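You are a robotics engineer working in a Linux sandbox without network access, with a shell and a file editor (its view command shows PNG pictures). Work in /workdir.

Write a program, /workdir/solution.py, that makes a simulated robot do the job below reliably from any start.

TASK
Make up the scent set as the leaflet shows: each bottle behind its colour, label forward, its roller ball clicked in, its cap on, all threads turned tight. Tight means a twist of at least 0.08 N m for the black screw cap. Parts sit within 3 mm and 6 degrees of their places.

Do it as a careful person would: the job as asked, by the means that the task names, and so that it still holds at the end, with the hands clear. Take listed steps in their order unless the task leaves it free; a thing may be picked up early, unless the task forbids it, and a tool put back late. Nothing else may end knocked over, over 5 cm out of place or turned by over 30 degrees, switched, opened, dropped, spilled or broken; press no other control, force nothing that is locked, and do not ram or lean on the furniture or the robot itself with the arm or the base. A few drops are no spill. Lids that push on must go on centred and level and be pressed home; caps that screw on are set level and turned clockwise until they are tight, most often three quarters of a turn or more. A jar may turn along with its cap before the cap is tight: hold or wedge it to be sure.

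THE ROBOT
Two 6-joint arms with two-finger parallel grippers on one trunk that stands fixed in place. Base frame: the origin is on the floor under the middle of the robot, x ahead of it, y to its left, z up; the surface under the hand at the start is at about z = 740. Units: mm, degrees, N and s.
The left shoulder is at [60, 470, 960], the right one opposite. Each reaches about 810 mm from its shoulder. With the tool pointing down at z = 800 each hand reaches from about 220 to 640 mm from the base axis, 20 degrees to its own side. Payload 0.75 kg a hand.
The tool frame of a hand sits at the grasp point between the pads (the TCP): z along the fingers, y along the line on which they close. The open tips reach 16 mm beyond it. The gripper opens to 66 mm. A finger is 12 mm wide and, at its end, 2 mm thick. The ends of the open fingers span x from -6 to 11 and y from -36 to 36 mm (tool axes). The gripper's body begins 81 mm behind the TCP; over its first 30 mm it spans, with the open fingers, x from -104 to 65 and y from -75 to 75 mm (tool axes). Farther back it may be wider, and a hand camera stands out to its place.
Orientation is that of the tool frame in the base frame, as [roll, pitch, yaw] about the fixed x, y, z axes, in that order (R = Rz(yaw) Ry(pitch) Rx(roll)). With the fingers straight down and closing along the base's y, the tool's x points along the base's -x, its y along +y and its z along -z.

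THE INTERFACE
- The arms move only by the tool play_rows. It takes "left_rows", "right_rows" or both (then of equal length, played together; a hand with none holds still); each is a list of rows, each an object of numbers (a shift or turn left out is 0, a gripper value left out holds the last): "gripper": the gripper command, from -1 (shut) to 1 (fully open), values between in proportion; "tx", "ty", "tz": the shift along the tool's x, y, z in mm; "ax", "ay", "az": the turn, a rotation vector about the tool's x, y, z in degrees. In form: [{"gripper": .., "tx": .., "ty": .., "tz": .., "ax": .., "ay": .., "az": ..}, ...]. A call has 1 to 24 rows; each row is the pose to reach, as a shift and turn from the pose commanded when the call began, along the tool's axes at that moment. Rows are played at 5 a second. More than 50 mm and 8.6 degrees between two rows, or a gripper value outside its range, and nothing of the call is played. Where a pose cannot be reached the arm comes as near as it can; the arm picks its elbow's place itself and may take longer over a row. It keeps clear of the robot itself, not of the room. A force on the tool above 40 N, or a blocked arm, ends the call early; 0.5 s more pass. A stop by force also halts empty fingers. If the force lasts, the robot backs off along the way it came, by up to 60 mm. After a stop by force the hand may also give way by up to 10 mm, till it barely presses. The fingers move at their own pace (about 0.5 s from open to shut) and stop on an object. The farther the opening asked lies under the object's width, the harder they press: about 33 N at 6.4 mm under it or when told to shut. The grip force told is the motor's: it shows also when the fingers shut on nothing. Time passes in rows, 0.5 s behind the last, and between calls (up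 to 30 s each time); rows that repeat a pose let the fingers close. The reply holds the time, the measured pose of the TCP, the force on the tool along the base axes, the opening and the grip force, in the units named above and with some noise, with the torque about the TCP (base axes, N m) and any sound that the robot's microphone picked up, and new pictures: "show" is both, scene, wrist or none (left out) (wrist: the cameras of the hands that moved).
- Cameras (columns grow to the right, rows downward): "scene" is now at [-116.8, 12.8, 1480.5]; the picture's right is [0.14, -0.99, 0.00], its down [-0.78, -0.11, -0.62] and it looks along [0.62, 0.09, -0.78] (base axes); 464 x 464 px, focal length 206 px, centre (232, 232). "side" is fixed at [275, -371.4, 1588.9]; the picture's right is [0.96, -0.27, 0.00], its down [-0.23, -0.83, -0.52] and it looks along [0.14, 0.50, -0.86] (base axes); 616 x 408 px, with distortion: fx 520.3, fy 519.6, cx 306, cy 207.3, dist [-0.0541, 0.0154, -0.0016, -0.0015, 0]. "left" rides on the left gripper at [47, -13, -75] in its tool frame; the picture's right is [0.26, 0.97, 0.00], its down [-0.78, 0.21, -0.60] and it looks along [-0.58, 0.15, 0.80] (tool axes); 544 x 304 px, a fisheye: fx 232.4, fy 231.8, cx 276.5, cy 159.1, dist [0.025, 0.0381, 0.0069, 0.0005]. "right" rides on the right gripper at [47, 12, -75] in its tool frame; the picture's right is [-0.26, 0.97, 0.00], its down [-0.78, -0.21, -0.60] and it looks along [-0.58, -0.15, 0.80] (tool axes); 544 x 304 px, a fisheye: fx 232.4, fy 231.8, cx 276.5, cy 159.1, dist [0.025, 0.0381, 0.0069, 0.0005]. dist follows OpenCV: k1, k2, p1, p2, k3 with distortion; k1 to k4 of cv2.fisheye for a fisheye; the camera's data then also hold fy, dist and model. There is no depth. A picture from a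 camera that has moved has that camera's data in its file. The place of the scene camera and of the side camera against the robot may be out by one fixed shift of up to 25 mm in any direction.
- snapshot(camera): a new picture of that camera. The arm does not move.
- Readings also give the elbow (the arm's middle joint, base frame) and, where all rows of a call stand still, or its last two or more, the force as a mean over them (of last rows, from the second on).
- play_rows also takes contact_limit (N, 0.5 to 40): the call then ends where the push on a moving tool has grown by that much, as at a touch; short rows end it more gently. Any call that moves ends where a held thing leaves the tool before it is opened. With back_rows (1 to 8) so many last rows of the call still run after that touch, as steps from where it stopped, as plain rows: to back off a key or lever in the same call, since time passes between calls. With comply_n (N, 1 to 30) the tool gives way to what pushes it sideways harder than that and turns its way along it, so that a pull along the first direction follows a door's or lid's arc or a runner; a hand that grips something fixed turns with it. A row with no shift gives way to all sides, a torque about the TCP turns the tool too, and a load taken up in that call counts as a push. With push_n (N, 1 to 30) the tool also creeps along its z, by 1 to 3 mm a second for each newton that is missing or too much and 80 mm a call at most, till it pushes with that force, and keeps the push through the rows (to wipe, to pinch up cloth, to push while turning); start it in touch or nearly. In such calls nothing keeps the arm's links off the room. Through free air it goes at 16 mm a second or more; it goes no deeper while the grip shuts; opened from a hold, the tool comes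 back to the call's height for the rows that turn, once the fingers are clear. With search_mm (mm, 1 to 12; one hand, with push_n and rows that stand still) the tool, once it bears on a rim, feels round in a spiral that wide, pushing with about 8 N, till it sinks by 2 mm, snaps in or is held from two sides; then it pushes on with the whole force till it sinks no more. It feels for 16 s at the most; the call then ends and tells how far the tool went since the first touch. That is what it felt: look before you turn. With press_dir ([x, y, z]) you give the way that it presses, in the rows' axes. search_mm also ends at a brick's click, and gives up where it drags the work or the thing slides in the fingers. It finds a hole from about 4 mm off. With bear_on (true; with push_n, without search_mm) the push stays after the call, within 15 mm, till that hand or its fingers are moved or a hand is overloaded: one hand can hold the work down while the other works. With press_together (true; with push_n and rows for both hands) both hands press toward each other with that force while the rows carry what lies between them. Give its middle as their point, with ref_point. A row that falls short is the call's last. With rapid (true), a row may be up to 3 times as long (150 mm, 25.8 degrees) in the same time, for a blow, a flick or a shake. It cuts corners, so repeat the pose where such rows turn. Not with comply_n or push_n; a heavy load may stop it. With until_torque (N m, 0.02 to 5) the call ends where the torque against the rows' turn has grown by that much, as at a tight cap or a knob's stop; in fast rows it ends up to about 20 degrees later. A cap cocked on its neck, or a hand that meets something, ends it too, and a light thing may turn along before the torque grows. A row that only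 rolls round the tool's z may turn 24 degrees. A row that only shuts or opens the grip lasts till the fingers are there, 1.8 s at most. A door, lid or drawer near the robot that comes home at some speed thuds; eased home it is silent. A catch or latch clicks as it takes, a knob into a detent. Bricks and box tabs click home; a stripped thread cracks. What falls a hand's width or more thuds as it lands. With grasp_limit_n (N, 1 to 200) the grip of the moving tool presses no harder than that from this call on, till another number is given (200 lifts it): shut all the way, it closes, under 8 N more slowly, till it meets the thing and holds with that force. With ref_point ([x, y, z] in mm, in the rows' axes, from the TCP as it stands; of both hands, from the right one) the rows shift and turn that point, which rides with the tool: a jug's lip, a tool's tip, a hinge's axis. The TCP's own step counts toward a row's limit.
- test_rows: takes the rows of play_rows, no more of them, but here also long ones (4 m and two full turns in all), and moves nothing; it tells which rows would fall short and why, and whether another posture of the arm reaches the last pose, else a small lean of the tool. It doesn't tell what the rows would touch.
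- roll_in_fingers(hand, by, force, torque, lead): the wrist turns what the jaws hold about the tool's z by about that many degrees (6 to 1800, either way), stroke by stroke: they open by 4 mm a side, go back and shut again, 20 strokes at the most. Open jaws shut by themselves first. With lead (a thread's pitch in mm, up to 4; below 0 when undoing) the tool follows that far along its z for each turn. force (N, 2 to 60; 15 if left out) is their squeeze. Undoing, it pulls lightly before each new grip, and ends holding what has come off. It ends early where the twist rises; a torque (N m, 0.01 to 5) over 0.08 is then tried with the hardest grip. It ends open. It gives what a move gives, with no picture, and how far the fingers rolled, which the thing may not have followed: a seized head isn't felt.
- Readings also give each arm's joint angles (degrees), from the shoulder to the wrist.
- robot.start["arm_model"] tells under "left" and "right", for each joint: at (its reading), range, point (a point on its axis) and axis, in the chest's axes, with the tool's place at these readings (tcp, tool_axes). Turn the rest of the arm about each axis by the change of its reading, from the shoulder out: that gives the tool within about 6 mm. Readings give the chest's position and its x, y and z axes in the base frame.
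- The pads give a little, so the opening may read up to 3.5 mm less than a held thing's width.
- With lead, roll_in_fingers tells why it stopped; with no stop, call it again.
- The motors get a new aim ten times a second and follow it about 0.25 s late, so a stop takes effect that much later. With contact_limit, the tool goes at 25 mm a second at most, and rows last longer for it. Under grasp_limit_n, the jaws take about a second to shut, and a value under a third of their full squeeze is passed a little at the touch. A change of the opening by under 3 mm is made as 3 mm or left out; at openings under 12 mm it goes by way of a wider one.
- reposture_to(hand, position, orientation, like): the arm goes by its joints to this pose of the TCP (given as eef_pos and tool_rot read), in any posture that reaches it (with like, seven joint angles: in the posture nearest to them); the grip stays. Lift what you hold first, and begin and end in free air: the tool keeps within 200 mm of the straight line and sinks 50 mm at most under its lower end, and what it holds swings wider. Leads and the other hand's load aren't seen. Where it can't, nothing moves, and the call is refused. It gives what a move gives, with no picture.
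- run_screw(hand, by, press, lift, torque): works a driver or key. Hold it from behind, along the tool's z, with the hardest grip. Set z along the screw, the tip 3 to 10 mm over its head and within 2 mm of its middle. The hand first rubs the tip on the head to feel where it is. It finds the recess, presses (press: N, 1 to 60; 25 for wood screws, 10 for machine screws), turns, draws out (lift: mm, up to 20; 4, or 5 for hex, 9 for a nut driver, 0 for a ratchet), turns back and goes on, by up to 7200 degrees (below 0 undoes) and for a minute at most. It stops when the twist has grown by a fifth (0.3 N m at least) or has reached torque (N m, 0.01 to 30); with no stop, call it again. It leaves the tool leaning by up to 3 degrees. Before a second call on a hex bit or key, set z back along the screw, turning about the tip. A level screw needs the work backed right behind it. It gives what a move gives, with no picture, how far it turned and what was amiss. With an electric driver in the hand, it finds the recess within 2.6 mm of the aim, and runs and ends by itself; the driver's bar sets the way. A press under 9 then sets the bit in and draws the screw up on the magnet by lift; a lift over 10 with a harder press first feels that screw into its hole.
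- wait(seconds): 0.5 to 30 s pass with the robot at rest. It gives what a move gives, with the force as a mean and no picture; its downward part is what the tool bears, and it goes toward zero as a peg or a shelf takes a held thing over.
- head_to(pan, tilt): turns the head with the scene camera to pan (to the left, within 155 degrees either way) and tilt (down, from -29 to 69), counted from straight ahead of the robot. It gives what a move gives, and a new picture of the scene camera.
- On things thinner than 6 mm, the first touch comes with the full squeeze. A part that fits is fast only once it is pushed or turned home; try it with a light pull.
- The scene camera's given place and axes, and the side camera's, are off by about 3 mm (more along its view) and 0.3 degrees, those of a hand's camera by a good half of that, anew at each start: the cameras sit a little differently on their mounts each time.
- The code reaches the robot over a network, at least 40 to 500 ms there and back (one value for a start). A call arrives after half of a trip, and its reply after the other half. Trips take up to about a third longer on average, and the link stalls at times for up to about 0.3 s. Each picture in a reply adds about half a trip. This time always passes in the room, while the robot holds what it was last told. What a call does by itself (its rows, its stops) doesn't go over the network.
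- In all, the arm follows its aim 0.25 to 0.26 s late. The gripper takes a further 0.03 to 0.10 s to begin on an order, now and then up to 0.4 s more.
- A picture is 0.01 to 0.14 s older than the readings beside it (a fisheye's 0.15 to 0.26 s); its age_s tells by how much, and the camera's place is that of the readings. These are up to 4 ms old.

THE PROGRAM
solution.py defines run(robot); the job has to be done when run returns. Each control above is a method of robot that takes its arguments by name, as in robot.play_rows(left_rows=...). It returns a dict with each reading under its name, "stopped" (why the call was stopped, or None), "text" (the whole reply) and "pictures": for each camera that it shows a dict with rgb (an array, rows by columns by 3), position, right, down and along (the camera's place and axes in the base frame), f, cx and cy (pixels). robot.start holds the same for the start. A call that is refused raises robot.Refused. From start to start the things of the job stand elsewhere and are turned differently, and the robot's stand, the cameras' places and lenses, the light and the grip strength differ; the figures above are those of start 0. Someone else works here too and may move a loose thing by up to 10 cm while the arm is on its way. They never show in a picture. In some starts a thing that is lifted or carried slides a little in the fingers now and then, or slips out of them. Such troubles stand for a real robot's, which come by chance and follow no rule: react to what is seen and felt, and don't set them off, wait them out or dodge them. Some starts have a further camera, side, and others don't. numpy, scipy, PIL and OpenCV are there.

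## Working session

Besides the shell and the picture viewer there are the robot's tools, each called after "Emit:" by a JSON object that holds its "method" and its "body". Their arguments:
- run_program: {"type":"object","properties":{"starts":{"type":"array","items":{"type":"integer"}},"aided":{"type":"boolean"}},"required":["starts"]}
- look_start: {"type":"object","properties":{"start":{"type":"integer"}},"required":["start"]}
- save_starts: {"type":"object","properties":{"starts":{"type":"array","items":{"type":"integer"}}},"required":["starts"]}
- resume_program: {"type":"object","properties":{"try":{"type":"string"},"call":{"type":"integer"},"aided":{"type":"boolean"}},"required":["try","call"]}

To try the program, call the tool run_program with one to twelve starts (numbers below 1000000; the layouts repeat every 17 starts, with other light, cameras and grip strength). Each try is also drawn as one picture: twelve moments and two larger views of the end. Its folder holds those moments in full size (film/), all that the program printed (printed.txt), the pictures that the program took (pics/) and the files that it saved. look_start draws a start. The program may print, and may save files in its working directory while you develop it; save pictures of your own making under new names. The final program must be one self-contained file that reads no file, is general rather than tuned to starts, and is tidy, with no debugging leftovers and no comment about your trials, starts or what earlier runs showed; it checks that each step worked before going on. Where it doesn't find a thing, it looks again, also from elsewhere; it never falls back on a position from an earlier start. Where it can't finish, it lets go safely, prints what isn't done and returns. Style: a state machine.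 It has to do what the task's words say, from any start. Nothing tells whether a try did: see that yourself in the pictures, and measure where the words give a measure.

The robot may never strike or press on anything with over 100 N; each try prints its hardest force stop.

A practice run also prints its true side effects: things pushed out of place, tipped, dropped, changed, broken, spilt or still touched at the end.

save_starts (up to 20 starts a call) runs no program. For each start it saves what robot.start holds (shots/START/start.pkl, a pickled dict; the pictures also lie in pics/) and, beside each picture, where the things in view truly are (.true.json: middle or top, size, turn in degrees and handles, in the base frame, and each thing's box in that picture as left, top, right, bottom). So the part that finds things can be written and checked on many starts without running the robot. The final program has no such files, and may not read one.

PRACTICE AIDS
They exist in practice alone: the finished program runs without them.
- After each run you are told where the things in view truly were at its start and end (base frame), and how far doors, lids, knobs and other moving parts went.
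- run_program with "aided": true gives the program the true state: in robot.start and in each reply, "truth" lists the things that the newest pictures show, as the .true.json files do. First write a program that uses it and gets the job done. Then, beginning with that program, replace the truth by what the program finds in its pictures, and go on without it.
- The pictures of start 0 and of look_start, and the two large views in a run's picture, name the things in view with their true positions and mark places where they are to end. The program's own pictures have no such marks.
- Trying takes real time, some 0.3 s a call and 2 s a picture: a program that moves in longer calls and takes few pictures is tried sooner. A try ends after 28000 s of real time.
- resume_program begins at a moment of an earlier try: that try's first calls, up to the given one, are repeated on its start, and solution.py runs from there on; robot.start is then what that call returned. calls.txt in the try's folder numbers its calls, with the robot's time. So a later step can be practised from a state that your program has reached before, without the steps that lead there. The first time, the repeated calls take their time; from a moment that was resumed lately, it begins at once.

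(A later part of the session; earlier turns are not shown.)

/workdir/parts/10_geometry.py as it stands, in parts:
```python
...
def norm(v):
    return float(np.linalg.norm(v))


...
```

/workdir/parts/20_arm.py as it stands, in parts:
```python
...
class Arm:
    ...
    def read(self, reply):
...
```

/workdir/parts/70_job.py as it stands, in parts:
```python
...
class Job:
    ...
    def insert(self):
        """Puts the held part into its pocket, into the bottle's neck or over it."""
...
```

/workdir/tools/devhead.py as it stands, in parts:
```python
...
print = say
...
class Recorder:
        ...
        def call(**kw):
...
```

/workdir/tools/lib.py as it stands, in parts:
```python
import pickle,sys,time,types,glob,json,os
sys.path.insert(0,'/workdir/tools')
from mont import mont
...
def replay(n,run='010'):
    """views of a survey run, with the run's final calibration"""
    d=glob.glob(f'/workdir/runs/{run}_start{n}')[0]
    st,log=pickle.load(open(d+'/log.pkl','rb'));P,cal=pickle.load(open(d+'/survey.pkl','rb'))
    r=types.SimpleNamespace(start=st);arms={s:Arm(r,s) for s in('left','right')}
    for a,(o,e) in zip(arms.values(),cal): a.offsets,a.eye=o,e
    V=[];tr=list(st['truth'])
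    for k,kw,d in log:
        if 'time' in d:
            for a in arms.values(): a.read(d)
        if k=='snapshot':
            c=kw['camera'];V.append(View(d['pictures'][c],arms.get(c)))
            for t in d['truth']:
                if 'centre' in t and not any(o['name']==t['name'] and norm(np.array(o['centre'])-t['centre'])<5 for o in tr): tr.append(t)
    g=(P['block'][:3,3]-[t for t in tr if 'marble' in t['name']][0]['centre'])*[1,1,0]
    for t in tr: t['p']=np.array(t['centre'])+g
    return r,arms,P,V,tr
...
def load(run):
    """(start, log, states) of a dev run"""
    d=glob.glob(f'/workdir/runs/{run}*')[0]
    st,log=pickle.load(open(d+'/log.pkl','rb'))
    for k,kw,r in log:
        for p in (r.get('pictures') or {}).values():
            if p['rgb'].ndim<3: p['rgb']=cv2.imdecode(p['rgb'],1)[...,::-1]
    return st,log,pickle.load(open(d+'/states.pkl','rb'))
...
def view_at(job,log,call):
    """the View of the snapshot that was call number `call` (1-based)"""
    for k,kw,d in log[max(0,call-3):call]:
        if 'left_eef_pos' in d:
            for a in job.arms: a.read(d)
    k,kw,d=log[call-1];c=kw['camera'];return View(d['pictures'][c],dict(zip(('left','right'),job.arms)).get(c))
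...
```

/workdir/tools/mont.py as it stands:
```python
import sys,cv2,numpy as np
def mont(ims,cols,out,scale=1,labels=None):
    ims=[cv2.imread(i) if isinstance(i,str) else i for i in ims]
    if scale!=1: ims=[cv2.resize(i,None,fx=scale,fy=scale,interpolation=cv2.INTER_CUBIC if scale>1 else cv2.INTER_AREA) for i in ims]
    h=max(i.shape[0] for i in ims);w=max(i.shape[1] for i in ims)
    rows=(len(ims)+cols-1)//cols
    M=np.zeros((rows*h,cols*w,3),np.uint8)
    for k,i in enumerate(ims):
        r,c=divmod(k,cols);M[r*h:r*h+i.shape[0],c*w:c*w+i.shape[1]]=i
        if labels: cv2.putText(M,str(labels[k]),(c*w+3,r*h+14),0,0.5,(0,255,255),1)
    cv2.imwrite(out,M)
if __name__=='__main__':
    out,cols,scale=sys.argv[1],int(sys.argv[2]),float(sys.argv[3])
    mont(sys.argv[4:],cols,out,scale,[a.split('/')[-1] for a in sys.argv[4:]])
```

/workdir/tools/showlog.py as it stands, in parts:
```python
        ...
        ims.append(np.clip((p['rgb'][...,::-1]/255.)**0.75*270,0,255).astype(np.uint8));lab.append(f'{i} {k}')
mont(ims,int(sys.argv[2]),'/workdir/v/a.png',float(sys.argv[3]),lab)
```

Emit:
{"method": "run_program", "body": {"starts": [170,172,173,174,176,177,179,180,181,183,184,185], "aided": true}}

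```text
start 170: the program ran to its end; ended at 933 s after 594 calls; force stops 0; side effects: none; picture: runs/026_start170/film.png
truly, at the start (base frame, mm): marble tester block middle [440.0, 108.0, 769.0], turned 13.0 degrees; pink scent bottle middle [420.0, 325.0, 790.0], turned -96.0 degrees; green scent bottle middle [500.0, 266.0, 790.0], turned 153.0 degrees; purple scent bottle middle [405.0, 269.0, 790.0], turned 75.0 degrees; orange scent bottle middle [510.0, 327.0, 790.0], turned -93.0 degrees; roller ball middle [408.0, -105.0, 768.0], turned -89.0 degrees; black screw cap middle [401.0, -171.0, 769.0], turned -89.0 degrees; roller ball middle [452.0, -104.0, 768.0], turned -89.0 degrees; black screw cap middle [451.0, -181.0, 769.0], turned -89.0 degrees; roller ball middle [496.0, -103.0, 768.0], turned -89.0 degrees; black screw cap middle [501.0, -168.0, 769.0], turned -89.0 degrees; roller ball middle [540.0, -102.0, 768.0], turned -89.0 degrees; black screw cap middle [551.0, -179.0, 769.0], turned -89.0 degrees; blue work board middle [470.0, 76.0, 752.0], turned -89.0 degrees; scent set leaflet middle [707.0, 86.0, 873.0], turned -83.0 degrees; yellow t-shirt middle [702.0, -384.0, 778.0], its own corners (two of the hem, then the upper outer ends) [[784.0, -374.0, 745.0], [713.0, -387.0, 745.0], [656.0, -283.0, 745.0], [761.0, -457.0, 745.0]], the middle of its top edge [617.0, -362.0, 747.0], 20% lying open
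truly, at the end (base frame, mm): marble tester block middle [265.0, -24.0, 757.0], turned 92.0 degrees; pink scent bottle middle [259.0, -106.0, 787.0], turned 89.0 degrees; green scent bottle middle [257.0, -52.0, 787.0], turned 89.0 degrees; purple scent bottle middle [256.0, 3.0, 787.0], turned 89.0 degrees; orange scent bottle middle [254.0, 58.0, 787.0], turned 90.0 degrees; roller ball middle [259.0, -106.0, 829.0], turned -35.0 degrees; black screw cap middle [259.0, -106.0, 829.0], turned 166.0 degrees; roller ball middle [257.0, -52.0, 829.0], turned 29.0 degrees; black screw cap middle [257.0, -52.0, 829.0], turned 164.0 degrees; roller ball middle [256.0, 3.0, 829.0], turned -60.0 degrees; black screw cap middle [256.0, 3.0, 829.0], turned -180.0 degrees; roller ball middle [254.0, 58.0, 829.0], turned -28.0 degrees; black screw cap middle [254.0, 58.0, 829.0], turned 176.0 degrees; towel middle [640.0, 516.0, 766.0], its own corners [[648.0, 423.0, 743.0], [702.0, 512.0, 743.0], [690.0, 630.0, 743.0], [589.0, 437.0, 773.0]], 20% lying open; yellow t-shirt middle [702.0, -384.0, 778.0], its own corners (two of the hem, then the upper outer ends) [[784.0, -374.0, 745.0], [713.0, -387.0, 745.0], [656.0, -283.0, 745.0], [761.0, -457.0, 745.0]], the middle of its top edge [617.0, -362.0, 747.0], 20% lying open; white washing tub middle [705.0, -374.0, 775.0], turned 91.0 degrees

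start 172: the program ran to its end; ended at 1091 s after 688 calls; force stops 1, the hardest at 65 N; side effects: scent orange on the floor; scent roller3 on the floor; picture: runs/026_start172/film.png
truly, at the start (base frame, mm): marble tester block middle [500.0, 104.0, 769.0], turned -15.0 degrees; pink scent bottle middle [490.0, 292.0, 790.0], turned -96.0 degrees; green scent bottle middle [582.0, 219.0, 790.0], turned -84.0 degrees; purple scent bottle middle [493.0, 230.0, 790.0], turned -119.0 degrees; orange scent bottle middle [580.0, 294.0, 790.0], turned -93.0 degrees; roller ball middle [478.0, -138.0, 768.0], turned -89.0 degrees; black screw cap middle [470.0, -204.0, 769.0], turned -89.0 degrees; roller ball middle [522.0, -138.0, 768.0], turned -89.0 degrees; black screw cap middle [520.0, -215.0, 769.0], turned -89.0 degrees; roller ball middle [566.0, -137.0, 768.0], turned -89.0 degrees; black screw cap middle [570.0, -202.0, 769.0], turned -89.0 degrees; roller ball middle [610.0, -136.0, 768.0], turned -89.0 degrees; black screw cap middle [620.0, -213.0, 769.0], turned -89.0 degrees; blue work board middle [540.0, 43.0, 752.0], turned -89.0 degrees
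truly, at the end (base frame, mm): marble tester block middle [310.0, -26.0, 757.0], turned -71.0 degrees; pink scent bottle middle [292.0, 55.0, 787.0], turned -71.0 degrees; green scent bottle middle [309.0, 2.0, 787.0], turned -71.0 degrees; purple scent bottle middle [328.0, -49.0, 787.0], turned -71.0 degrees; orange scent bottle middle [321.0, -2145.0, 14.0], turned 101.0 degrees; roller ball middle [292.0, 55.0, 829.0], turned -55.0 degrees; black screw cap middle [292.0, 55.0, 829.0], turned 156.0 degrees; roller ball middle [309.0, 2.0, 829.0], turned -39.0 degrees; black screw cap middle [309.0, 2.0, 829.0], turned 170.0 degrees; roller ball middle [328.0, -49.0, 829.0], turned -12.0 degrees; black screw cap middle [328.0, -49.0, 829.0], turned 155.0 degrees; roller ball middle [-862.0, -746.0, 8.0], turned 60.0 degrees; black screw cap middle [892.0, 61.0, 84.0], turned -137.0 degrees; towel middle [711.0, 482.0, 766.0], its own corners [[719.0, 390.0, 743.0], [773.0, 478.0, 743.0], [762.0, 596.0, 743.0], [660.0, 404.0, 773.0]], 20% lying open

start 173: the program ran to its end; ended at 1077 s after 650 calls; force stops 0; side effects: none; picture: runs/026_start173/film.png
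truly, at the start (base frame, mm): marble tester block middle [453.0, 154.0, 769.0], turned -143.0 degrees; pink scent bottle middle [426.0, 368.0, 790.0], turned 53.0 degrees; green scent bottle middle [522.0, 305.0, 790.0], turned 70.0 degrees; purple scent bottle middle [444.0, 307.0, 790.0], turned -79.0 degrees; orange scent bottle middle [532.0, 385.0, 790.0], turned -92.0 degrees; roller ball middle [434.0, -48.0, 768.0], turned -88.0 degrees; black screw cap middle [427.0, -114.0, 769.0], turned -88.0 degrees; roller ball middle [478.0, -47.0, 768.0], turned -88.0 degrees; black screw cap middle [477.0, -124.0, 769.0], turned -88.0 degrees; roller ball middle [522.0, -46.0, 768.0], turned -88.0 degrees; black screw cap middle [526.0, -111.0, 769.0], turned -88.0 degrees; roller ball middle [566.0, -45.0, 768.0], turned -88.0 degrees; black screw cap middle [577.0, -121.0, 769.0], turned -88.0 degrees; blue work board middle [494.0, 133.0, 752.0], turned -88.0 degrees
truly, at the end (base frame, mm): marble tester block middle [263.0, -25.0, 757.0], turned -92.0 degrees; pink scent bottle middle [275.0, 57.0, 787.0], turned -95.0 degrees; green scent bottle middle [273.0, 2.0, 787.0], turned -94.0 degrees; purple scent bottle middle [271.0, -53.0, 787.0], turned -95.0 degrees; orange scent bottle middle [268.0, -108.0, 787.0], turned -94.0 degrees; roller ball middle [275.0, 57.0, 829.0], turned -63.0 degrees; black screw cap middle [275.0, 57.0, 829.0], turned 134.0 degrees; roller ball middle [273.0, 2.0, 829.0], turned -78.0 degrees; black screw cap middle [273.0, 2.0, 829.0], turned 133.0 degrees; roller ball middle [271.0, -53.0, 829.0], turned -108.0 degrees; black screw cap middle [271.0, -53.0, 829.0], turned 119.0 degrees; roller ball middle [268.0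, -108.0, 829.0], turned 147.0 degrees; black screw cap middle [268.0, -108.0, 829.0], turned 163.0 degrees; towel middle [661.0, 575.0, 766.0], its own corners [[669.0, 482.0, 743.0], [723.0, 571.0, 743.0], [710.0, 689.0, 743.0], [610.0, 495.0, 773.0]], 20% lying open; blue work board middle [493.0, 133.0, 752.0], turned -88.0 degrees

start 174: the program ran to its end; ended at 1162 s after 608 calls; force stops 0; side effects: none; picture: runs/026_start174/film.png
truly, at the start (base frame, mm): marble tester block middle [399.0, 129.0, 769.0], turned 166.0 degrees; pink scent bottle middle [400.0, 340.0, 790.0], turned -92.0 degrees; green scent bottle middle [497.0, 274.0, 790.0], turned -80.0 degrees; purple scent bottle middle [396.0, 247.0, 790.0], turned 171.0 degrees; orange scent bottle middle [490.0, 348.0, 790.0], turned -89.0 degrees; roller ball middle [419.0, -90.0, 768.0], turned -85.0 degrees; black screw cap middle [407.0, -158.0, 765.0], turned 68.0 degrees; roller ball middle [463.0, -86.0, 768.0], turned -85.0 degrees; black screw cap middle [472.0, -178.0, 766.0], turned 131.0 degrees; roller ball middle [507.0, -82.0, 768.0], turned -85.0 degrees; black screw cap middle [516.0, -146.0, 769.0], turned -85.0 degrees; roller ball middle [550.0, -78.0, 768.0], turned -85.0 degrees; black screw cap middle [567.0, -154.0, 769.0], turned -85.0 degrees; blue work board middle [468.0, 95.0, 752.0], turned -85.0 degrees
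truly, at the end (base frame, mm): marble tester block middle [254.0, -26.0, 757.0], turned 91.0 degrees; pink scent bottle middle [246.0, -109.0, 787.0], turned 88.0 degrees; green scent bottle middle [246.0, -54.0, 787.0], turned 88.0 degrees; purple scent bottle middle [245.0, 1.0, 787.0], turned 88.0 degrees; orange scent bottle middle [245.0, 56.0, 788.0], turned 91.0 degrees; roller ball middle [246.0, -109.0, 829.0], turned -31.0 degrees; black screw cap middle [245.0, 1.0, 829.0], turned 57.0 degrees; roller ball middle [233.0, -30.0, 782.0], turned 69.0 degrees; black screw cap middle [468.0, -180.0, 766.0], turned 131.0 degrees; roller ball middle [246.0, -54.0, 829.0], turned -66.0 degrees; black screw cap middle [246.0, -109.0, 829.0], turned 126.0 degrees; roller ball middle [245.0, 1.0, 829.0], turned -11.0 degrees; black screw cap middle [246.0, -54.0, 829.0], turned 169.0 degrees; towel middle [607.0, 546.0, 766.0], its own corners [[621.0, 454.0, 743.0], [669.0, 547.0, 743.0], [649.0, 663.0, 743.0], [561.0, 464.0, 773.0]], 20% lying open

start 176: the program ran to its end; ended at 1741 s after 837 calls; force stops 0; side effects: scent cap3 on the floor; picture: runs/026_start176/film.png
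truly, at the start (base frame, mm): marble tester block middle [462.0, 129.0, 770.0], turned 72.0 degrees; pink scent bottle middle [407.0, 361.0, 790.0], turned -91.0 degrees; green scent bottle middle [504.0, 297.0, 790.0], turned -79.0 degrees; purple scent bottle middle [415.0, 287.0, 790.0], turned -75.0 degrees; orange scent bottle middle [496.0, 371.0, 790.0], turned -88.0 degrees; roller ball middle [432.0, -68.0, 768.0], turned -84.0 degrees; black screw cap middle [431.0, -153.0, 765.0], turned -122.0 degrees; roller ball middle [476.0, -64.0, 768.0], turned -84.0 degrees; black screw cap middle [484.0, -159.0, 765.0], turned 80.0 degrees; roller ball middle [520.0, -59.0, 768.0], turned -84.0 degrees; black screw cap middle [530.0, -123.0, 769.0], turned -84.0 degrees; roller ball middle [564.0, -54.0, 768.0], turned -84.0 degrees; black screw cap middle [581.0, -130.0, 769.0], turned -84.0 degrees; blue work board middle [479.0, 118.0, 752.0], turned -84.0 degrees
truly, at the end (base frame, mm): marble tester block middle [273.0, -27.0, 757.0], turned 91.0 degrees; pink scent bottle middle [267.0, -109.0, 787.0], turned 91.0 degrees; green scent bottle middle [265.0, -54.0, 787.0], turned 89.0 degrees; purple scent bottle middle [263.0, 1.0, 787.0], turned 89.0 degrees; orange scent bottle middle [262.0, 56.0, 787.0], turned 91.0 degrees; roller ball middle [267.0, -109.0, 829.0], turned -24.0 degrees; black screw cap middle [265.0, -54.0, 829.0], turned -65.0 degrees; roller ball middle [265.0, -54.0, 829.0], turned -50.0 degrees; black screw cap middle [263.0, 1.0, 829.0], turned -74.0 degrees; roller ball middle [263.0, 1.0, 829.0], turned -35.0 degrees; black screw cap middle [267.0, -109.0, 829.0], turned 130.0 degrees; roller ball middle [262.0, 56.0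, 829.0], turned -30.0 degrees; black screw cap middle [218.0, -653.0, 13.0], turned 78.0 degrees; blue work board middle [478.0, 117.0, 752.0], turned -84.0 degrees; scent set leaflet middle [706.0, 162.0, 873.0], turned -89.0 degrees; towel middle [610.0, 571.0, 766.0], its own corners [[626.0, 479.0, 743.0], [672.0, 572.0, 743.0], [650.0, 688.0, 743.0], [566.0, 488.0, 773.0]], 20% lying open

start 177: the program ran to its end; ended at 1282 s after 865 calls; force stops 3, the hardest at 42 N; side effects: none; picture: runs/026_start177/film.png
truly, at the start (base frame, mm): marble tester block middle [436.0, 141.0, 767.0], turned -60.0 degrees; pink scent bottle middle [486.0, 367.0, 790.0], turned -95.0 degrees; green scent bottle middle [578.0, 295.0, 790.0], turned -83.0 degrees; purple scent bottle middle [488.0, 292.0, 790.0], turned -79.0 degrees; orange scent bottle middle [590.0, 353.0, 790.0], turned -12.0 degrees; roller ball middle [479.0, -64.0, 768.0], turned -88.0 degrees; black screw cap middle [472.0, -129.0, 769.0], turned -88.0 degrees; roller ball middle [523.0, -62.0, 768.0], turned -88.0 degrees; black screw cap middle [523.0, -139.0, 769.0], turned -88.0 degrees; roller ball middle [567.0, -61.0, 768.0], turned -88.0 degrees; black screw cap middle [572.0, -126.0, 769.0], turned -88.0 degrees; roller ball middle [611.0, -59.0, 768.0], turned -88.0 degrees; black screw cap middle [623.0, -136.0, 769.0], turned -88.0 degrees; blue work board middle [539.0, 118.0, 752.0], turned -88.0 degrees
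truly, at the end (base frame, mm): marble tester block middle [266.0, -22.0, 757.0], turned -88.0 degrees; pink scent bottle middle [272.0, 61.0, 787.0], turned -90.0 degrees; green scent bottle middle [274.0, 6.0, 787.0], turned -90.0 degrees; purple scent bottle middle [276.0, -49.0, 787.0], turned -91.0 degrees; orange scent bottle middle [278.0, -103.0, 787.0], turned -88.0 degrees; roller ball middle [279.0, -102.0, 832.0], turned -47.0 degrees; black screw cap middle [272.0, 61.0, 829.0], turned 137.0 degrees; roller ball middle [272.0, 61.0, 829.0], turned -74.0 degrees; black screw cap middle [274.0, 6.0, 829.0], turned 121.0 degrees; roller ball middle [274.0, 6.0, 829.0], turned -79.0 degrees; black screw cap middle [276.0, -49.0, 829.0], turned 151.0 degrees; roller ball middle [276.0, -49.0, 829.0], turned 87.0 degrees; black screw cap middle [623.0, -136.0, 769.0], turned -88.0 degrees

start 179: the program ran to its end; ended at 1747 s after 699 calls; force stops 0; side effects: scent cap0 on the floor; picture: runs/026_start179/film.png
truly, at the start (base frame, mm): marble tester block middle [422.0, 7.0, 769.0], turned -5.0 degrees; pink scent bottle middle [381.0, 345.0, 790.0], turned -91.0 degrees; green scent bottle middle [478.0, 280.0, 790.0], turned -79.0 degrees; purple scent bottle middle [389.0, 271.0, 790.0], turned -75.0 degrees; orange scent bottle middle [469.0, 370.0, 790.0], turned -116.0 degrees; roller ball middle [403.0, -85.0, 768.0], turned -84.0 degrees; black screw cap middle [383.0, -155.0, 765.0], turned -171.0 degrees; roller ball middle [447.0, -80.0, 768.0], turned -84.0 degrees; black screw cap middle [452.0, -157.0, 769.0], turned -84.0 degrees; roller ball middle [491.0, -76.0, 768.0], turned -84.0 degrees; black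 screw cap middle [501.0, -140.0, 769.0], turned -84.0 degrees; roller ball middle [535.0, -71.0, 768.0], turned -84.0 degrees; black screw cap middle [551.0, -147.0, 769.0], turned -84.0 degrees; blue work board middle [451.0, 101.0, 752.0], turned -84.0 degrees; scent set leaflet middle [691.0, 106.0, 873.0], turned -81.0 degrees
truly, at the end (base frame, mm): marble tester block middle [265.0, -25.0, 757.0], turned 85.0 degrees; pink scent bottle middle [383.0, 421.0, 760.0], turned 96.0 degrees; green scent bottle middle [478.0, 280.0, 790.0], turned -79.0 degrees; purple scent bottle middle [373.0, 301.0, 767.0], turned -44.0 degrees; orange scent bottle middle [469.0, 370.0, 790.0], turned -116.0 degrees; roller ball middle [403.0, -85.0, 768.0], turned -84.0 degrees; black screw cap middle [24.0, -330.0, 13.0], turned -21.0 degrees; roller ball middle [447.0, -80.0, 768.0], turned -84.0 degrees; black screw cap middle [452.0, -157.0, 769.0], turned -84.0 degrees; roller ball middle [491.0, -76.0, 768.0], turned -84.0 degrees; black screw cap middle [500.0, -140.0, 769.0], turned -84.0 degrees; roller ball middle [534.0, -71.0, 768.0], turned -84.0 degrees; black screw cap middle [551.0, -147.0, 769.0], turned -84.0 degrees; towel middle [586.0, 554.0, 765.0], its own corners [[601.0, 461.0, 743.0], [648.0, 554.0, 743.0], [627.0, 670.0, 743.0], [538.0, 474.0, 774.0]], 20% lying open; blue work board middle [451.0, 101.0, 752.0], turned -84.0 degrees

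start 180: the program ran to its end; ended at 1015 s after 630 calls; force stops 1, the hardest at 40 N; side effects: none; picture: runs/026_start180/film.png
truly, at the start (base frame, mm): marble tester block middle [469.0, 46.0, 769.0], turned -163.0 degrees; pink scent bottle middle [471.0, 305.0, 790.0], turned -100.0 degrees; green scent bottle middle [538.0, 225.0, 790.0], turned -162.0 degrees; purple scent bottle middle [467.0, 230.0, 790.0], turned -84.0 degrees; orange scent bottle middle [544.0, 319.0, 790.0], turned -75.0 degrees; roller ball middle [425.0, -123.0, 768.0], turned -93.0 degrees; black screw cap middle [412.0, -187.0, 769.0], turned -93.0 degrees; roller ball middle [469.0, -126.0, 768.0], turned -93.0 degrees; black screw cap middle [462.0, -202.0, 769.0], turned -93.0 degrees; roller ball middle [513.0, -128.0, 768.0], turned -93.0 degrees; black screw cap middle [520.0, -205.0, 765.0], turned -153.0 degrees; roller ball middle [557.0, -131.0, 768.0], turned -93.0 degrees; black screw cap middle [561.0, -208.0, 769.0], turned -93.0 degrees; blue work board middle [502.0, 53.0, 752.0], turned -93.0 degrees; scent set leaflet middle [722.0, 33.0, 873.0], turned -94.0 degrees; yellow t-shirt middle [695.0, -425.0, 778.0], its own corners (two of the hem, then the upper outer ends) [[778.0, -421.0, 745.0], [706.0, -429.0, 745.0], [657.0, -320.0, 745.0], [749.0, -502.0, 745.0]], the middle of its top edge [612.0, -395.0, 747.0], 20% lying open
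truly, at the end (base frame, mm): marble tester block middle [272.0, -19.0, 757.0], turned -95.0 degrees; pink scent bottle middle [288.0, 63.0, 787.0], turned -98.0 degrees; green scent bottle middle [283.0, 8.0, 787.0], turned -97.0 degrees; purple scent bottle middle [278.0, -47.0, 787.0], turned -97.0 degrees; orange scent bottle middle [274.0, -102.0, 787.0], turned -97.0 degrees; roller ball middle [288.0, 63.0, 829.0], turned -70.0 degrees; black screw cap middle [288.0, 63.0, 829.0], turned 153.0 degrees; roller ball middle [283.0, 8.0, 829.0], turned -83.0 degrees; black screw cap middle [283.0, 8.0, 829.0], turned 154.0 degrees; roller ball middle [278.0, -47.0, 829.0], turned -38.0 degrees; black screw cap middle [274.0, -102.0, 829.0], turned -142.0 degrees; roller ball middle [274.0, -102.0, 829.0], turned 153.0 degrees; black screw cap middle [278.0, -47.0, 829.0], turned -12.0 degrees; yellow t-shirt middle [695.0, -425.0, 778.0], its own corners (two of the hem, then the upper outer ends) [[778.0, -421.0, 745.0], [706.0, -429.0, 745.0], [657.0, -320.0, 745.0], [749.0, -502.0, 745.0]], the middle of its top edge [612.0, -395.0, 747.0], 20% lying open; white washing tub middle [700.0, -415.0, 775.0], turned 87.0 degrees; towel middle [706.0, 478.0, 766.0], its own corners [[707.0, 385.0, 743.0], [768.0, 469.0, 743.0], [765.0, 587.0, 743.0], [649.0, 403.0, 773.0]], 20% lying open

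start 181: the program ran to its end; ended at 904 s after 493 calls; force stops 0; side effects: scent roller1 on the floor; picture: runs/026_start181/film.png
truly, at the start (base frame, mm): marble tester block middle [459.0, -47.0, 769.0], turned 15.0 degrees; pink scent bottle middle [466.0, 251.0, 790.0], turned -102.0 degrees; green scent bottle middle [548.0, 168.0, 790.0], turned -90.0 degrees; purple scent bottle middle [459.0, 176.0, 790.0], turned -86.0 degrees; orange scent bottle middle [545.0, 261.0, 790.0], turned 103.0 degrees; roller ball middle [404.0, -175.0, 768.0], turned -95.0 degrees; black screw cap middle [389.0, -239.0, 769.0], turned -95.0 degrees; roller ball middle [448.0, -179.0, 768.0], turned -95.0 degrees; black screw cap middle [438.0, -256.0, 769.0], turned -95.0 degrees; roller ball middle [492.0, -184.0, 768.0], turned -95.0 degrees; black screw cap middle [489.0, -249.0, 769.0], turned -95.0 degrees; roller ball middle [536.0, -188.0, 768.0], turned -95.0 degrees; black screw cap middle [537.0, -265.0, 769.0], turned -95.0 degrees; blue work board middle [487.0, -2.0, 752.0], turned -95.0 degrees; scent set leaflet middle [718.0, -52.0, 873.0], turned -91.0 degrees
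truly, at the end (base frame, mm): marble tester block middle [262.0, -20.0, 757.0], turned 79.0 degrees; pink scent bottle middle [237.0, -100.0, 787.0], turned 76.0 degrees; green scent bottle middle [248.0, -46.0, 787.0], turned 76.0 degrees; purple scent bottle middle [258.0, 8.0, 787.0], turned 76.0 degrees; orange scent bottle middle [270.0, 62.0, 788.0], turned 79.0 degrees; roller ball middle [237.0, -100.0, 829.0], turned -33.0 degrees; black screw cap middle [237.0, -100.0, 829.0], turned 177.0 degrees; roller ball middle [362.0, 520.0, 8.0], turned -120.0 degrees; black screw cap middle [248.0, -46.0, 829.0], turned 148.0 degrees; roller ball middle [248.0, -46.0, 829.0], turned -26.0 degrees; black screw cap middle [258.0, 8.0, 829.0], turned 161.0 degrees; roller ball middle [258.0, 8.0, 829.0], turned -94.0 degrees; black screw cap middle [537.0, -265.0, 769.0], turned -95.0 degrees; yellow t-shirt middle [663.0, -486.0, 778.0], its own corners (two of the hem, then the upper outer ends) [[746.0, -486.0, 745.0], [674.0, -491.0, 745.0], [629.0, -380.0, 745.0], [714.0, -565.0, 745.0]], the middle of its top edge [581.0, -454.0, 747.0], 20% lying open; white washing tub middle [668.0, -477.0, 775.0], turned 85.0 degrees; towel middle [707.0, 415.0, 766.0], its own corners [[704.0, 322.0, 743.0], [768.0, 404.0, 743.0], [770.0, 522.0, 743.0], [647.0, 343.0, 773.0]], 20% lying open

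start 183: the program ran to its end; ended at 688 s after 312 calls; force stops 0; side effects: none; picture: runs/026_start183/film.png
truly, at the start (base frame, mm): marble tester block middle [455.0, -31.0, 769.0], turned 1.0 degrees; pink scent bottle middle [402.0, 323.0, 790.0], turned -93.0 degrees; green scent bottle middle [497.0, 255.0, 790.0], turned -81.0 degrees; purple scent bottle middle [407.0, 248.0, 790.0], turned -77.0 degrees; orange scent bottle middle [491.0, 330.0, 790.0], turned -90.0 degrees; roller ball middle [411.0, -107.0, 768.0], turned -86.0 degrees; black screw cap middle [407.0, -173.0, 769.0], turned -86.0 degrees; roller ball middle [455.0, -104.0, 768.0], turned -86.0 degrees; black screw cap middle [463.0, -189.0, 765.0], turned 172.0 degrees; roller ball middle [499.0, -101.0, 768.0], turned -86.0 degrees; black screw cap middle [507.0, -166.0, 769.0], turned -86.0 degrees; roller ball middle [543.0, -98.0, 768.0], turned -86.0 degrees; black screw cap middle [557.0, -174.0, 769.0], turned -86.0 degrees; blue work board middle [464.0, 77.0, 752.0], turned -86.0 degrees; scent set leaflet middle [689.0, 101.0, 873.0], turned -82.0 degrees
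truly, at the end (base frame, mm): marble tester block middle [263.0, -26.0, 757.0], turned 85.0 degrees; pink scent bottle middle [247.0, -107.0, 787.0], turned 83.0 degrees; green scent bottle middle [252.0, -53.0, 788.0], turned 86.0 degrees; purple scent bottle middle [256.0, 2.0, 788.0], turned 85.0 degrees; orange scent bottle middle [261.0, 57.0, 788.0], turned 85.0 degrees; roller ball middle [306.0, -50.0, 748.0], turned 136.0 degrees; black screw cap middle [247.0, -107.0, 829.0], turned 162.0 degrees; roller ball middle [247.0, -107.0, 829.0], turned -35.0 degrees; black screw cap middle [453.0, -160.0, 766.0], turned -162.0 degrees; roller ball middle [499.0, -101.0, 768.0], turned -86.0 degrees; black screw cap middle [507.0, -166.0, 769.0], turned -86.0 degrees; roller ball middle [543.0, -98.0, 768.0], turned -86.0 degrees; black screw cap middle [557.0, -174.0, 769.0], turned -86.0 degrees; towel middle [612.0, 525.0, 766.0], its own corners [[625.0, 433.0, 743.0], [674.0, 524.0, 743.0], [657.0, 641.0, 743.0], [565.0, 444.0, 773.0]], 20% lying open

start 184: the program ran to its end; ended at 885 s after 516 calls; force stops 0; side effects: none; picture: runs/026_start184/film.png
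truly, at the start (base frame, mm): marble tester block middle [396.0, 85.0, 769.0], turned -130.0 degrees; pink scent bottle middle [418.0, 311.0, 790.0], turned -94.0 degrees; green scent bottle middle [519.0, 241.0, 790.0], turned -85.0 degrees; purple scent bottle middle [417.0, 236.0, 790.0], turned 41.0 degrees; orange scent bottle middle [504.0, 322.0, 790.0], turned -158.0 degrees; roller ball middle [394.0, -84.0, 761.0], turned 141.0 degrees; black screw cap middle [396.0, -178.0, 769.0], turned -90.0 degrees; roller ball middle [450.0, -114.0, 768.0], turned -90.0 degrees; black screw cap middle [446.0, -191.0, 769.0], turned -90.0 degrees; roller ball middle [494.0, -114.0, 768.0], turned -90.0 degrees; black screw cap middle [496.0, -179.0, 769.0], turned -90.0 degrees; roller ball middle [538.0, -114.0, 768.0], turned -90.0 degrees; black screw cap middle [546.0, -191.0, 769.0], turned -90.0 degrees; blue work board middle [473.0, 66.0, 752.0], turned -90.0 degrees; scent set leaflet middle [698.0, 41.0, 873.0], turned -95.0 degrees
truly, at the end (base frame, mm): marble tester block middle [266.0, -23.0, 757.0], turned -91.0 degrees; pink scent bottle middle [277.0, 59.0, 787.0], turned -94.0 degrees; green scent bottle middle [275.0, 4.0, 787.0], turned -93.0 degrees; purple scent bottle middle [274.0, -51.0, 787.0], turned -93.0 degrees; orange scent bottle middle [272.0, -105.0, 788.0], turned -91.0 degrees; roller ball middle [393.0, -84.0, 761.0], turned 141.0 degrees; black screw cap middle [277.0, 59.0, 829.0], turned 161.0 degrees; roller ball middle [277.0, 59.0, 829.0], turned -50.0 degrees; black screw cap middle [275.0, 4.0, 829.0], turned 161.0 degrees; roller ball middle [275.0, 4.0, 829.0], turned -49.0 degrees; black screw cap middle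 [274.0, -51.0, 829.0], turned 178.0 degrees; roller ball middle [274.0, -51.0, 829.0], turned 176.0 degrees; black screw cap middle [546.0, -191.0, 769.0], turned -90.0 degrees; towel middle [655.0, 501.0, 766.0], its own corners [[660.0, 409.0, 743.0], [717.0, 496.0, 743.0], [708.0, 613.0, 743.0], [601.0, 424.0, 773.0]], 20% lying open; yellow t-shirt middle [691.0, -400.0, 778.0], its own corners (two of the hem, then the upper outer ends) [[774.0, -392.0, 745.0], [702.0, -404.0, 745.0], [648.0, -297.0, 745.0], [749.0, -474.0, 745.0]], the middle of its top edge [607.0, -375.0, 747.0], 20% lying open; white washing tub middle [695.0, -390.0, 775.0], turned 90.0 degrees

start 185: the program ran to its end; ended at 983 s after 458 calls; force stops 0; side effects: none; picture: runs/026_start185/film.png
truly, at the start (base frame, mm): marble tester block middle [365.0, 122.0, 768.0], turned -59.0 degrees; pink scent bottle middle [394.0, 374.0, 790.0], turned -91.0 degrees; green scent bottle middle [492.0, 310.0, 790.0], turned -79.0 degrees; purple scent bottle middle [402.0, 300.0, 790.0], turned -75.0 degrees; orange scent bottle middle [483.0, 384.0, 790.0], turned -88.0 degrees; roller ball middle [421.0, -56.0, 768.0], turned -84.0 degrees; black screw cap middle [419.0, -121.0, 769.0], turned -84.0 degrees; roller ball middle [465.0, -51.0, 768.0], turned -84.0 degrees; black screw cap middle [470.0, -127.0, 769.0], turned -84.0 degrees; roller ball middle [509.0, -46.0, 768.0], turned -84.0 degrees; black screw cap middle [519.0, -110.0, 769.0], turned -84.0 degrees; roller ball middle [552.0, -41.0, 768.0], turned -84.0 degrees; black screw cap middle [586.0, -134.0, 765.0], turned -105.0 degrees; blue work board middle [466.0, 131.0, 752.0], turned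 -84.0 degrees; scent set leaflet middle [686.0, 182.0, 873.0], turned -85.0 degrees
truly, at the end (base frame, mm): marble tester block middle [259.0, -31.0, 757.0], turned -85.0 degrees; pink scent bottle middle [261.0, 52.0, 787.0], turned -88.0 degrees; green scent bottle middle [265.0, -3.0, 787.0], turned -87.0 degrees; purple scent bottle middle [270.0, -58.0, 788.0], turned -85.0 degrees; orange scent bottle middle [275.0, -113.0, 788.0], turned -85.0 degrees; roller ball middle [261.0, 52.0, 829.0], turned -70.0 degrees; black screw cap middle [261.0, 52.0, 829.0], turned 129.0 degrees; roller ball middle [361.0, 124.0, 748.0], turned 162.0 degrees; black screw cap middle [265.0, -3.0, 829.0], turned 171.0 degrees; roller ball middle [265.0, -3.0, 829.0], turned -64.0 degrees; black screw cap middle [519.0, -110.0, 769.0], turned -84.0 degrees; roller ball middle [552.0, -41.0, 768.0], turned -84.0 degrees; black screw cap middle [586.0, -134.0, 765.0], turned -105.0 degrees; towel middle [596.0, 584.0, 766.0], its own corners [[612.0, 493.0, 743.0], [658.0, 586.0, 743.0], [636.0, 702.0, 743.0], [552.0, 501.0, 773.0]], 20% lying open; blue work board middle [466.0, 131.0, 752.0], turned -84.0 degrees
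```

```bash
cd /workdir && cat > tools/summ.py <<'E'
import sys,glob,re,collections
for f in sorted(glob.glob(f'/workdir/runs/{sys.argv[1]}*/out.txt')):
    L=open(f).read().split('\n');last=[l for l in L if '==' in l][-1]
    ev=collections.OrderedDict()
    for l in L:
        m=re.match(r'\[(\d+)\] (Trouble in .*|The .*|Not done.*|HEARD (?!snap).*|REFUSED.*)',l)
        if m: ev.setdefault(re.sub(r'Trouble in |stopped in row \d+ \(\w+ hand\): |the |; .*','',m[2])[:60],[]).append(m[1])
        if 'Error' in l: ev[l[:100]]=['']
    print(f.split('/')[-2],last)
    for k,v in ev.items(): print('    ',k,','.join(v[:4])+('..x%d'%len(v) if len(v)>4 else ''))
E
cat > tools/o.sh <<'E'
#!/bin/bash
# o.sh RUN_START FROM TO
awk -F'[][]' -v a=$2 -v b=$3 '$2>=a && $2<=b' /workdir/runs/$1/out.txt | sed -E 's/ +/ /g; s/ real .*//; s/stopped in row//; s/; the commanded.*//' | cut -c1-${4:-130}
E
chmod +x tools/o.sh; python3 tools/summ.py 026
```

```text
026_start170 [593] == finish orange t=928 real 1763 cpu 23
     click_roller: roller ball has not clicked in 206
026_start172 [687] == finish orange t=1088 real 2006 cpu 30
     insert: roller ball does not go into its place 241,262,284
     insert: cap does not go into its place 438,456,478
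     HEARD pop, thud, thud, thud, thud 630
     insert: right arm fell short: force on tool passed its limit 630
     HEARD thud, thud, thud, thud 631
     The cap is not where it was. 633,656
     find: block is not where it was 636
     examine: right arm fell short: out of reach 676,678,680,682..x6
     Not done for orange bottle: screwing its cap tight. 688
026_start173 [649] == finish orange t=1071 real 2002 cpu 26
     insert: roller ball does not go into its place 243
026_start174 [607] == finish purple t=1157 real 2138 cpu 102
     The roller ball is not where it was. 223
     fetch: roller ball is out of reach 355,356,357,358..x8
     The cap is not where it was. 497
     Not done for orange bottle: clicking its roller ball in, scr 608
026_start176 [781] == find orange t=1584 real 2512 cpu 51
     HEARD thud 373,374
     The cap is not where it was. 378
     find: no cap is to be seen 664,721,780,837
026_start177 [864] == finish purple t=1277 real 2347 cpu 37
     insert: roller ball does not go into its place 223,243,270,435..x6
     The roller ball is not where it was. 283
     click_roller: right arm fell short: force on tool passed its 386,578,646
     click_roller: fingers closed to 19 mm on a thing of 16 mm 555,563
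     click_roller: roller ball has not clicked in 597,615,633,665
     Not done for orange bottle: clicking its roller ball in, scr 865
026_start179 [635] == find pink t=1585 real 2152 cpu 81
     HEARD thud, thud 45
     The block was not drawn all way: left arm fell short: out of 57
     The pink bottle is not where it was. 99,122,147,219..x13
     find: no pink bottle is to be seen 202,309,414,519..x6
026_start180 [629] == finish orange t=1010 real 1863 cpu 29
     click_roller: right arm fell short: force on tool passed its 226
     HEARD thud 228
     The roller ball is not where it was. 231
026_start181 [492] == finish purple t=900 real 1705 cpu 118
     HEARD thud, thud, thud 237
     The roller ball is not where it was. 239
     fetch: roller ball is out of reach 319,320,321,322..x8
     Not done for orange bottle: clicking its roller ball in, scr 493
026_start183 [311] == finish pink t=682 real 1565 cpu 391
     The roller ball is not where it was. 208
     fetch: roller ball is out of reach 246,247,248,249..x24
     Not done for green bottle: clicking its roller ball in, scre 312
     Not done for purple bottle: clicking its roller ball in, scr 312
     Not done for orange bottle: clicking its roller ball in, scr 312
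026_start184 [514] == finish purple t=878 real 1671 cpu 134
     fetch: roller ball is out of reach 255,256,257,258..x8
     insert: cap does not go into its place 297
     screw_cap: right arm fell short: held thing left tool 491
     Not done for orange bottle: clicking its roller ball in, scr 516
026_start185 [457] == finish green t=977 real 2131 cpu 439
     The roller ball is not where it was. 242
     fetch: roller ball is out of reach 302,303,304,305..x16
     screw_cap: cap is not screwed home 369
     The cap is not where it was. 375
     Not done for purple bottle: clicking its roller ball in, scr 458
     Not done for orange bottle: clicking its roller ball in, scr 458
```

```bash
cd /workdir && tools/o.sh 026_start172 218 300; echo; tools/o.sh 026_start172 415 440;  echo; tools/o.sh 026_start172 612 636
```

```text
[220] took roller ball right 14.3 [ 6.39 0. 28.03] [ 3.81 -0. 26.2 ]
[221] == insert purple t=332
[223] held 0.75 0.75 [-1. -0.16 0.1 0.1 -1. -0.13]
[223] block 1.0 [0.63 0.36 0.12 0. 0. 0.05]
[223] stack purple bottle 0.94 [-0.32 -0.15 0. ]
[225] held 0.75 0.75 [-0.22 -0.04 0.15 0.02 -0.69 -0.03]
[227] dipped [ 0.53 -0.66 -0.33] 13.6 11
[229] held 0.9 0.9 [ 0.13 0.04 0.08 -0.01 -0.04 0. ]
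[234] dipped [ 0.57 1.69 -1.2 ] 12.7 10
[236] held 0.82 0.82 [ 0.93 -0.09 -0.09 0.08 0.82 -0.01]
[238] dipped [ 0.34 1.05 -0.58] 11.2 10
[240] held 0.73 0.73 [ 0.56 -0.24 0.06 0.07 -0.09 -0.18]
[241] dipped [ 0.12 1.74 -0.49] 12.6 11
[241] Trouble in insert: the roller ball does not go into its place
[241] == recover purple t=356
[242] == insert purple t=357
[244] held 0.48 0.48 [ 0.58 0.1 -0.12 0.03 0.8 0.07]
[244] block 0.98 [-0.08 -0.08 0.12 0. 0. -0.04]
[244] stack purple bottle 0.92 [-0.18 0.2 0. ]
[246] held 0.52 0.76 [ 0.83 -0.08 0.06 0.02 11.51 -0.02]
[251] dipped [-0.34 0.8 0.36] 17.1 24
[253] held 0.9 0.9 [ 0.03 0.01 -0.06 -0.01 0.26 0. ]
[255] dipped [ 0.27 2.71 -0.35] 13.9 24
[257] held 0.75 0.75 [ 0.24 -0.04 -0.06 0.04 0.23 -0.04]
[258] dipped [-1.21 1.01 0.16] 16.0 23
[260] held 0.8 0.8 [ 0.05 0.04 -0.07 -0.02 0.24 0.05]
[262] dipped [-0.36 1.95 0.09] 16.1 24
[262] Trouble in insert: the roller ball does not go into its place
[262] == recover purple t=379
[263] == insert purple t=380
[265] held 0.48 0.48 [-0.05 0.05 0.09 -0.06 -0.18 0.07]
[265] block 0.98 [ 0.02 0.04 0.1 0. 0. -0.01]
[265] stack purple bottle 0.89 [-0.1 0.04 0. ]
[267] held 0.65 0.65 [ 0.06 -0. -0.03 0.01 0.12 -0. ]
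[268] dipped [-0.42 1.79 -0.39] 13.2 23
[270] held 0.75 0.75 [-0.06 -0.08 0.05 0. -0.22 -0.06]
[276] dipped [-0.56 1.4 -0.19] 15.1 24
[278] held 0.7 0.7 [-0.05 -0.05 0.09 -0.04 -0.28 -0.02]
[280] dipped [-0.32 1.17 0.09] 13.1 24
[282] held 0.85 0.85 [-0.05 -0. 0.13 -0.13 -0.34 0.08]
[284] dipped [-1.3 1.5 -0.28] 13.1 23
[284] Trouble in insert: the roller ball does not go into its place
[284] == recover purple t=404
[285] == set_down purple t=406
[287] held 0.67 0.67 [-0.06 0.16 -0.08 -0.05 0.33 0.18]
[289] held 0.67 0.67 [ 0.04 -0.15 0.07 0.07 -0.27 -0.17]
[293] == choose purple t=416
[293] == fetch purple t=416
[295] see roller ball 0.77 [-0.77 -0.87 -0.12 0. -0. -0. ]
[299] took roller ball right 14.3 [ 5.8 -0. 25.87] [ 6.49 -0. 25.33]
[300] == insert purple t=426

[417] took cap right 23.4 [ 1.03 0.03 30.02] [ 1. -0. 31.]
[418] == insert green t=633
[420] held 0.96 0.96 [-0.74 -0.2 -0.04 -0.35 -1.05 0. ]
[420] block 1.0 [ 0.94 0.56 0.33 0. 0. -0.01]
[420] stack roller ball 1.0 [-1.68 -0.41 -0. ]
[423] held 0.86 0.86 [ 0.13 0.16 -0.03 -0.17 0.5 -0.16]
[427] dipped [0.74 0.7 0.47] 11.1 1
[429] held 0.86 0.86 [-0.09 -0.13 -0.03 0.19 0.04 -0.05]
[432] dipped [0.39 0.08 0.06] 8.9 1
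[434] held 0.86 0.86 [-0. -0.02 0. 0. 0.27 0.01]
[435] dipped [-0.09 0.94 0.07] 10.5 1
[437] held 0.9 0.9 [-0.04 0.02 0.04 0.03 0.12 -0.1 ]
[438] dipped [-0.38 0.35 -0.46] 8.7 0
[438] Trouble in insert: the cap does not go into its place
[438] == recover green t=658
[439] == insert green t=660

[612] block 1.0 [-0.05 -0.23 -0.16 0. -0. -0.41]
[612] stack cap 0.86 [-1.13 -0.11 0.59]
[612] == choose purple t=938
[612] == fetch orange t=938
[614] see cap 0.99 [ 1.12 -0.6 -0.19 0. 0. 0. ]
[619] took cap right 23.4 [ 7.86 0.02 29.29] [ 8.32 0. 29.44]
[620] == insert orange t=951
[622] held 0.97 0.97 [ 0.66 -0.17 -0.25 0.05 0.17 0.07]
[622] block 0.93 [ 0.85 1.09 0.41 -0. 0. 0.15]
[622] stack roller ball 0.88 [-1.34 0.06 0. ]
[626] held 0.8 0.8 [-0.01 0.02 -0.13 -0.13 -0.3 0.2 ]
[627] dipped [1.34 3.19 0.9 ] 14.4 25
[629] held 0.8 0.8 [ 0.56 0.17 -0.97 -0.07 1.1 0.06]
[630] STOPPED play_rows  5 (right hand): the force on the tool passed its limit at 65 N (the readings are from after the stop)
[630] HEARD pop, thud, thud, thud, thud
[630] Trouble in insert: the right arm fell short:  5 (right hand): the force on the tool passed its limit at 65 N (the readings a
[630] == recover orange t=964
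[631] HEARD thud, thud, thud, thud
[633] The cap is not where it was.
[633] == find orange t=968
[636] block 0.0 [ 0. -0.01 0. -0. -0. -0. ]
[636] Trouble in find: the block is not where it was
[636] == recover orange t=975
```

```bash
cd /workdir && cat > tools/pics.py <<'E'
# pics.py RUN_START call... : crops of the hand pictures round the fingertips, with the truth nearby
import sys; sys.path.insert(0,'/workdir/tools')
from lib import *
st,log,S=load(sys.argv[1]);ims=[];full=os.environ.get('FULL')
for c in map(int,sys.argv[2:]):
    k,kw,d=log[c-1];cam=kw['camera'];im=np.ascontiguousarray(d['pictures'][cam]['rgb'][...,::-1])
    im=np.clip(im*min(2.5,130/im.mean()),0,255).astype(np.uint8)
    im=im if full else cv2.resize(im[20:220,196:356],None,fx=2.4,fy=2.4,interpolation=cv2.INTER_CUBIC)
    cv2.putText(im,str(c),(4,18),0,.6,(0,255,255),2);ims.append(im)
    p=np.array([r for _,_,r in log[:c] if cam+'_eef_pos' in r][-1][cam+'_eef_pos']) if cam!='scene' else None
    if p is not None: print(c,p,[(t['name'][:6],t['centre'],t.get('tilt')) for t in d.get('truth',[]) if 'centre' in t and norm((t['centre']-p)[:2])<35])
n=3 if full else 5
while len(ims)>n and len(ims)%n: ims.append(ims[0]*0)
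cv2.imwrite('/workdir/v/a.png',np.vstack([np.hstack(ims[i:i+n]) for i in range(0,len(ims),n)]))
E
python3 tools/pics.py 026_start172 225 229 240 253 282 423 437 622 626 629
```

```text
225 [285.9 -59.5 857.1] [('purple', [284.0, -52.0, 788.0], 0), ('roller', [283.0, -54.0, 839.0], 1)]
229 [285.  -59.2 855.5] [('purple', [284.0, -52.0, 787.0], 0), ('roller', [282.0, -54.0, 838.0], 4)]
240 [286.9 -54.7 858.2] [('marble', [274.0, -25.0, 757.0], 0), ('purple', [284.0, -52.0, 787.0], 0), ('roller', [284.0, -50.0, 841.0], 14)]
253 [287.1 -62.3 855.4] [('purple', [284.0, -52.0, 787.0], 0), ('roller', [282.0, -53.0, 840.0], 11)]
282 [288.3 -61.2 854.9] [('purple', [284.0, -52.0, 787.0], 0), ('roller', [283.0, -52.0, 840.0], 16)]
423 [284.7  -2.1 861. ] [('marble', [274.0, -25.0, 757.0], 0), ('green ', [282.0, 2.0, 788.0], 0), ('roller', [283.0, 2.0, 829.0], 0), ('black ', [284.0, 2.0, 845.0], 1)]
437 [282.9  -3.5 863.4] [('marble', [274.0, -25.0, 757.0], 0), ('green ', [282.0, 3.0, 787.0], 0), ('roller', [282.0, 3.0, 829.0], 0), ('black ', [282.0, 1.0, 848.0], 1)]
622 [ 290.1 -116.2  905.4] [('orange', [284.0, -108.0, 787.0], 0), ('roller', [284.0, -108.0, 829.0], 0), ('black ', [286.0, -112.0, 886.0], 0)]
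626 [ 291.4 -110.1  864.9] [('orange', [284.0, -108.0, 788.0], 1), ('roller', [284.0, -107.0, 829.0], 1), ('black ', [286.0, -106.0, 846.0], 1)]
629 [ 291.5 -110.8  865.1] [('orange', [284.0, -107.0, 787.0], 0), ('roller', [284.0, -107.0, 829.0], 0), ('black ', [286.0, -107.0, 846.0], 1)]
```

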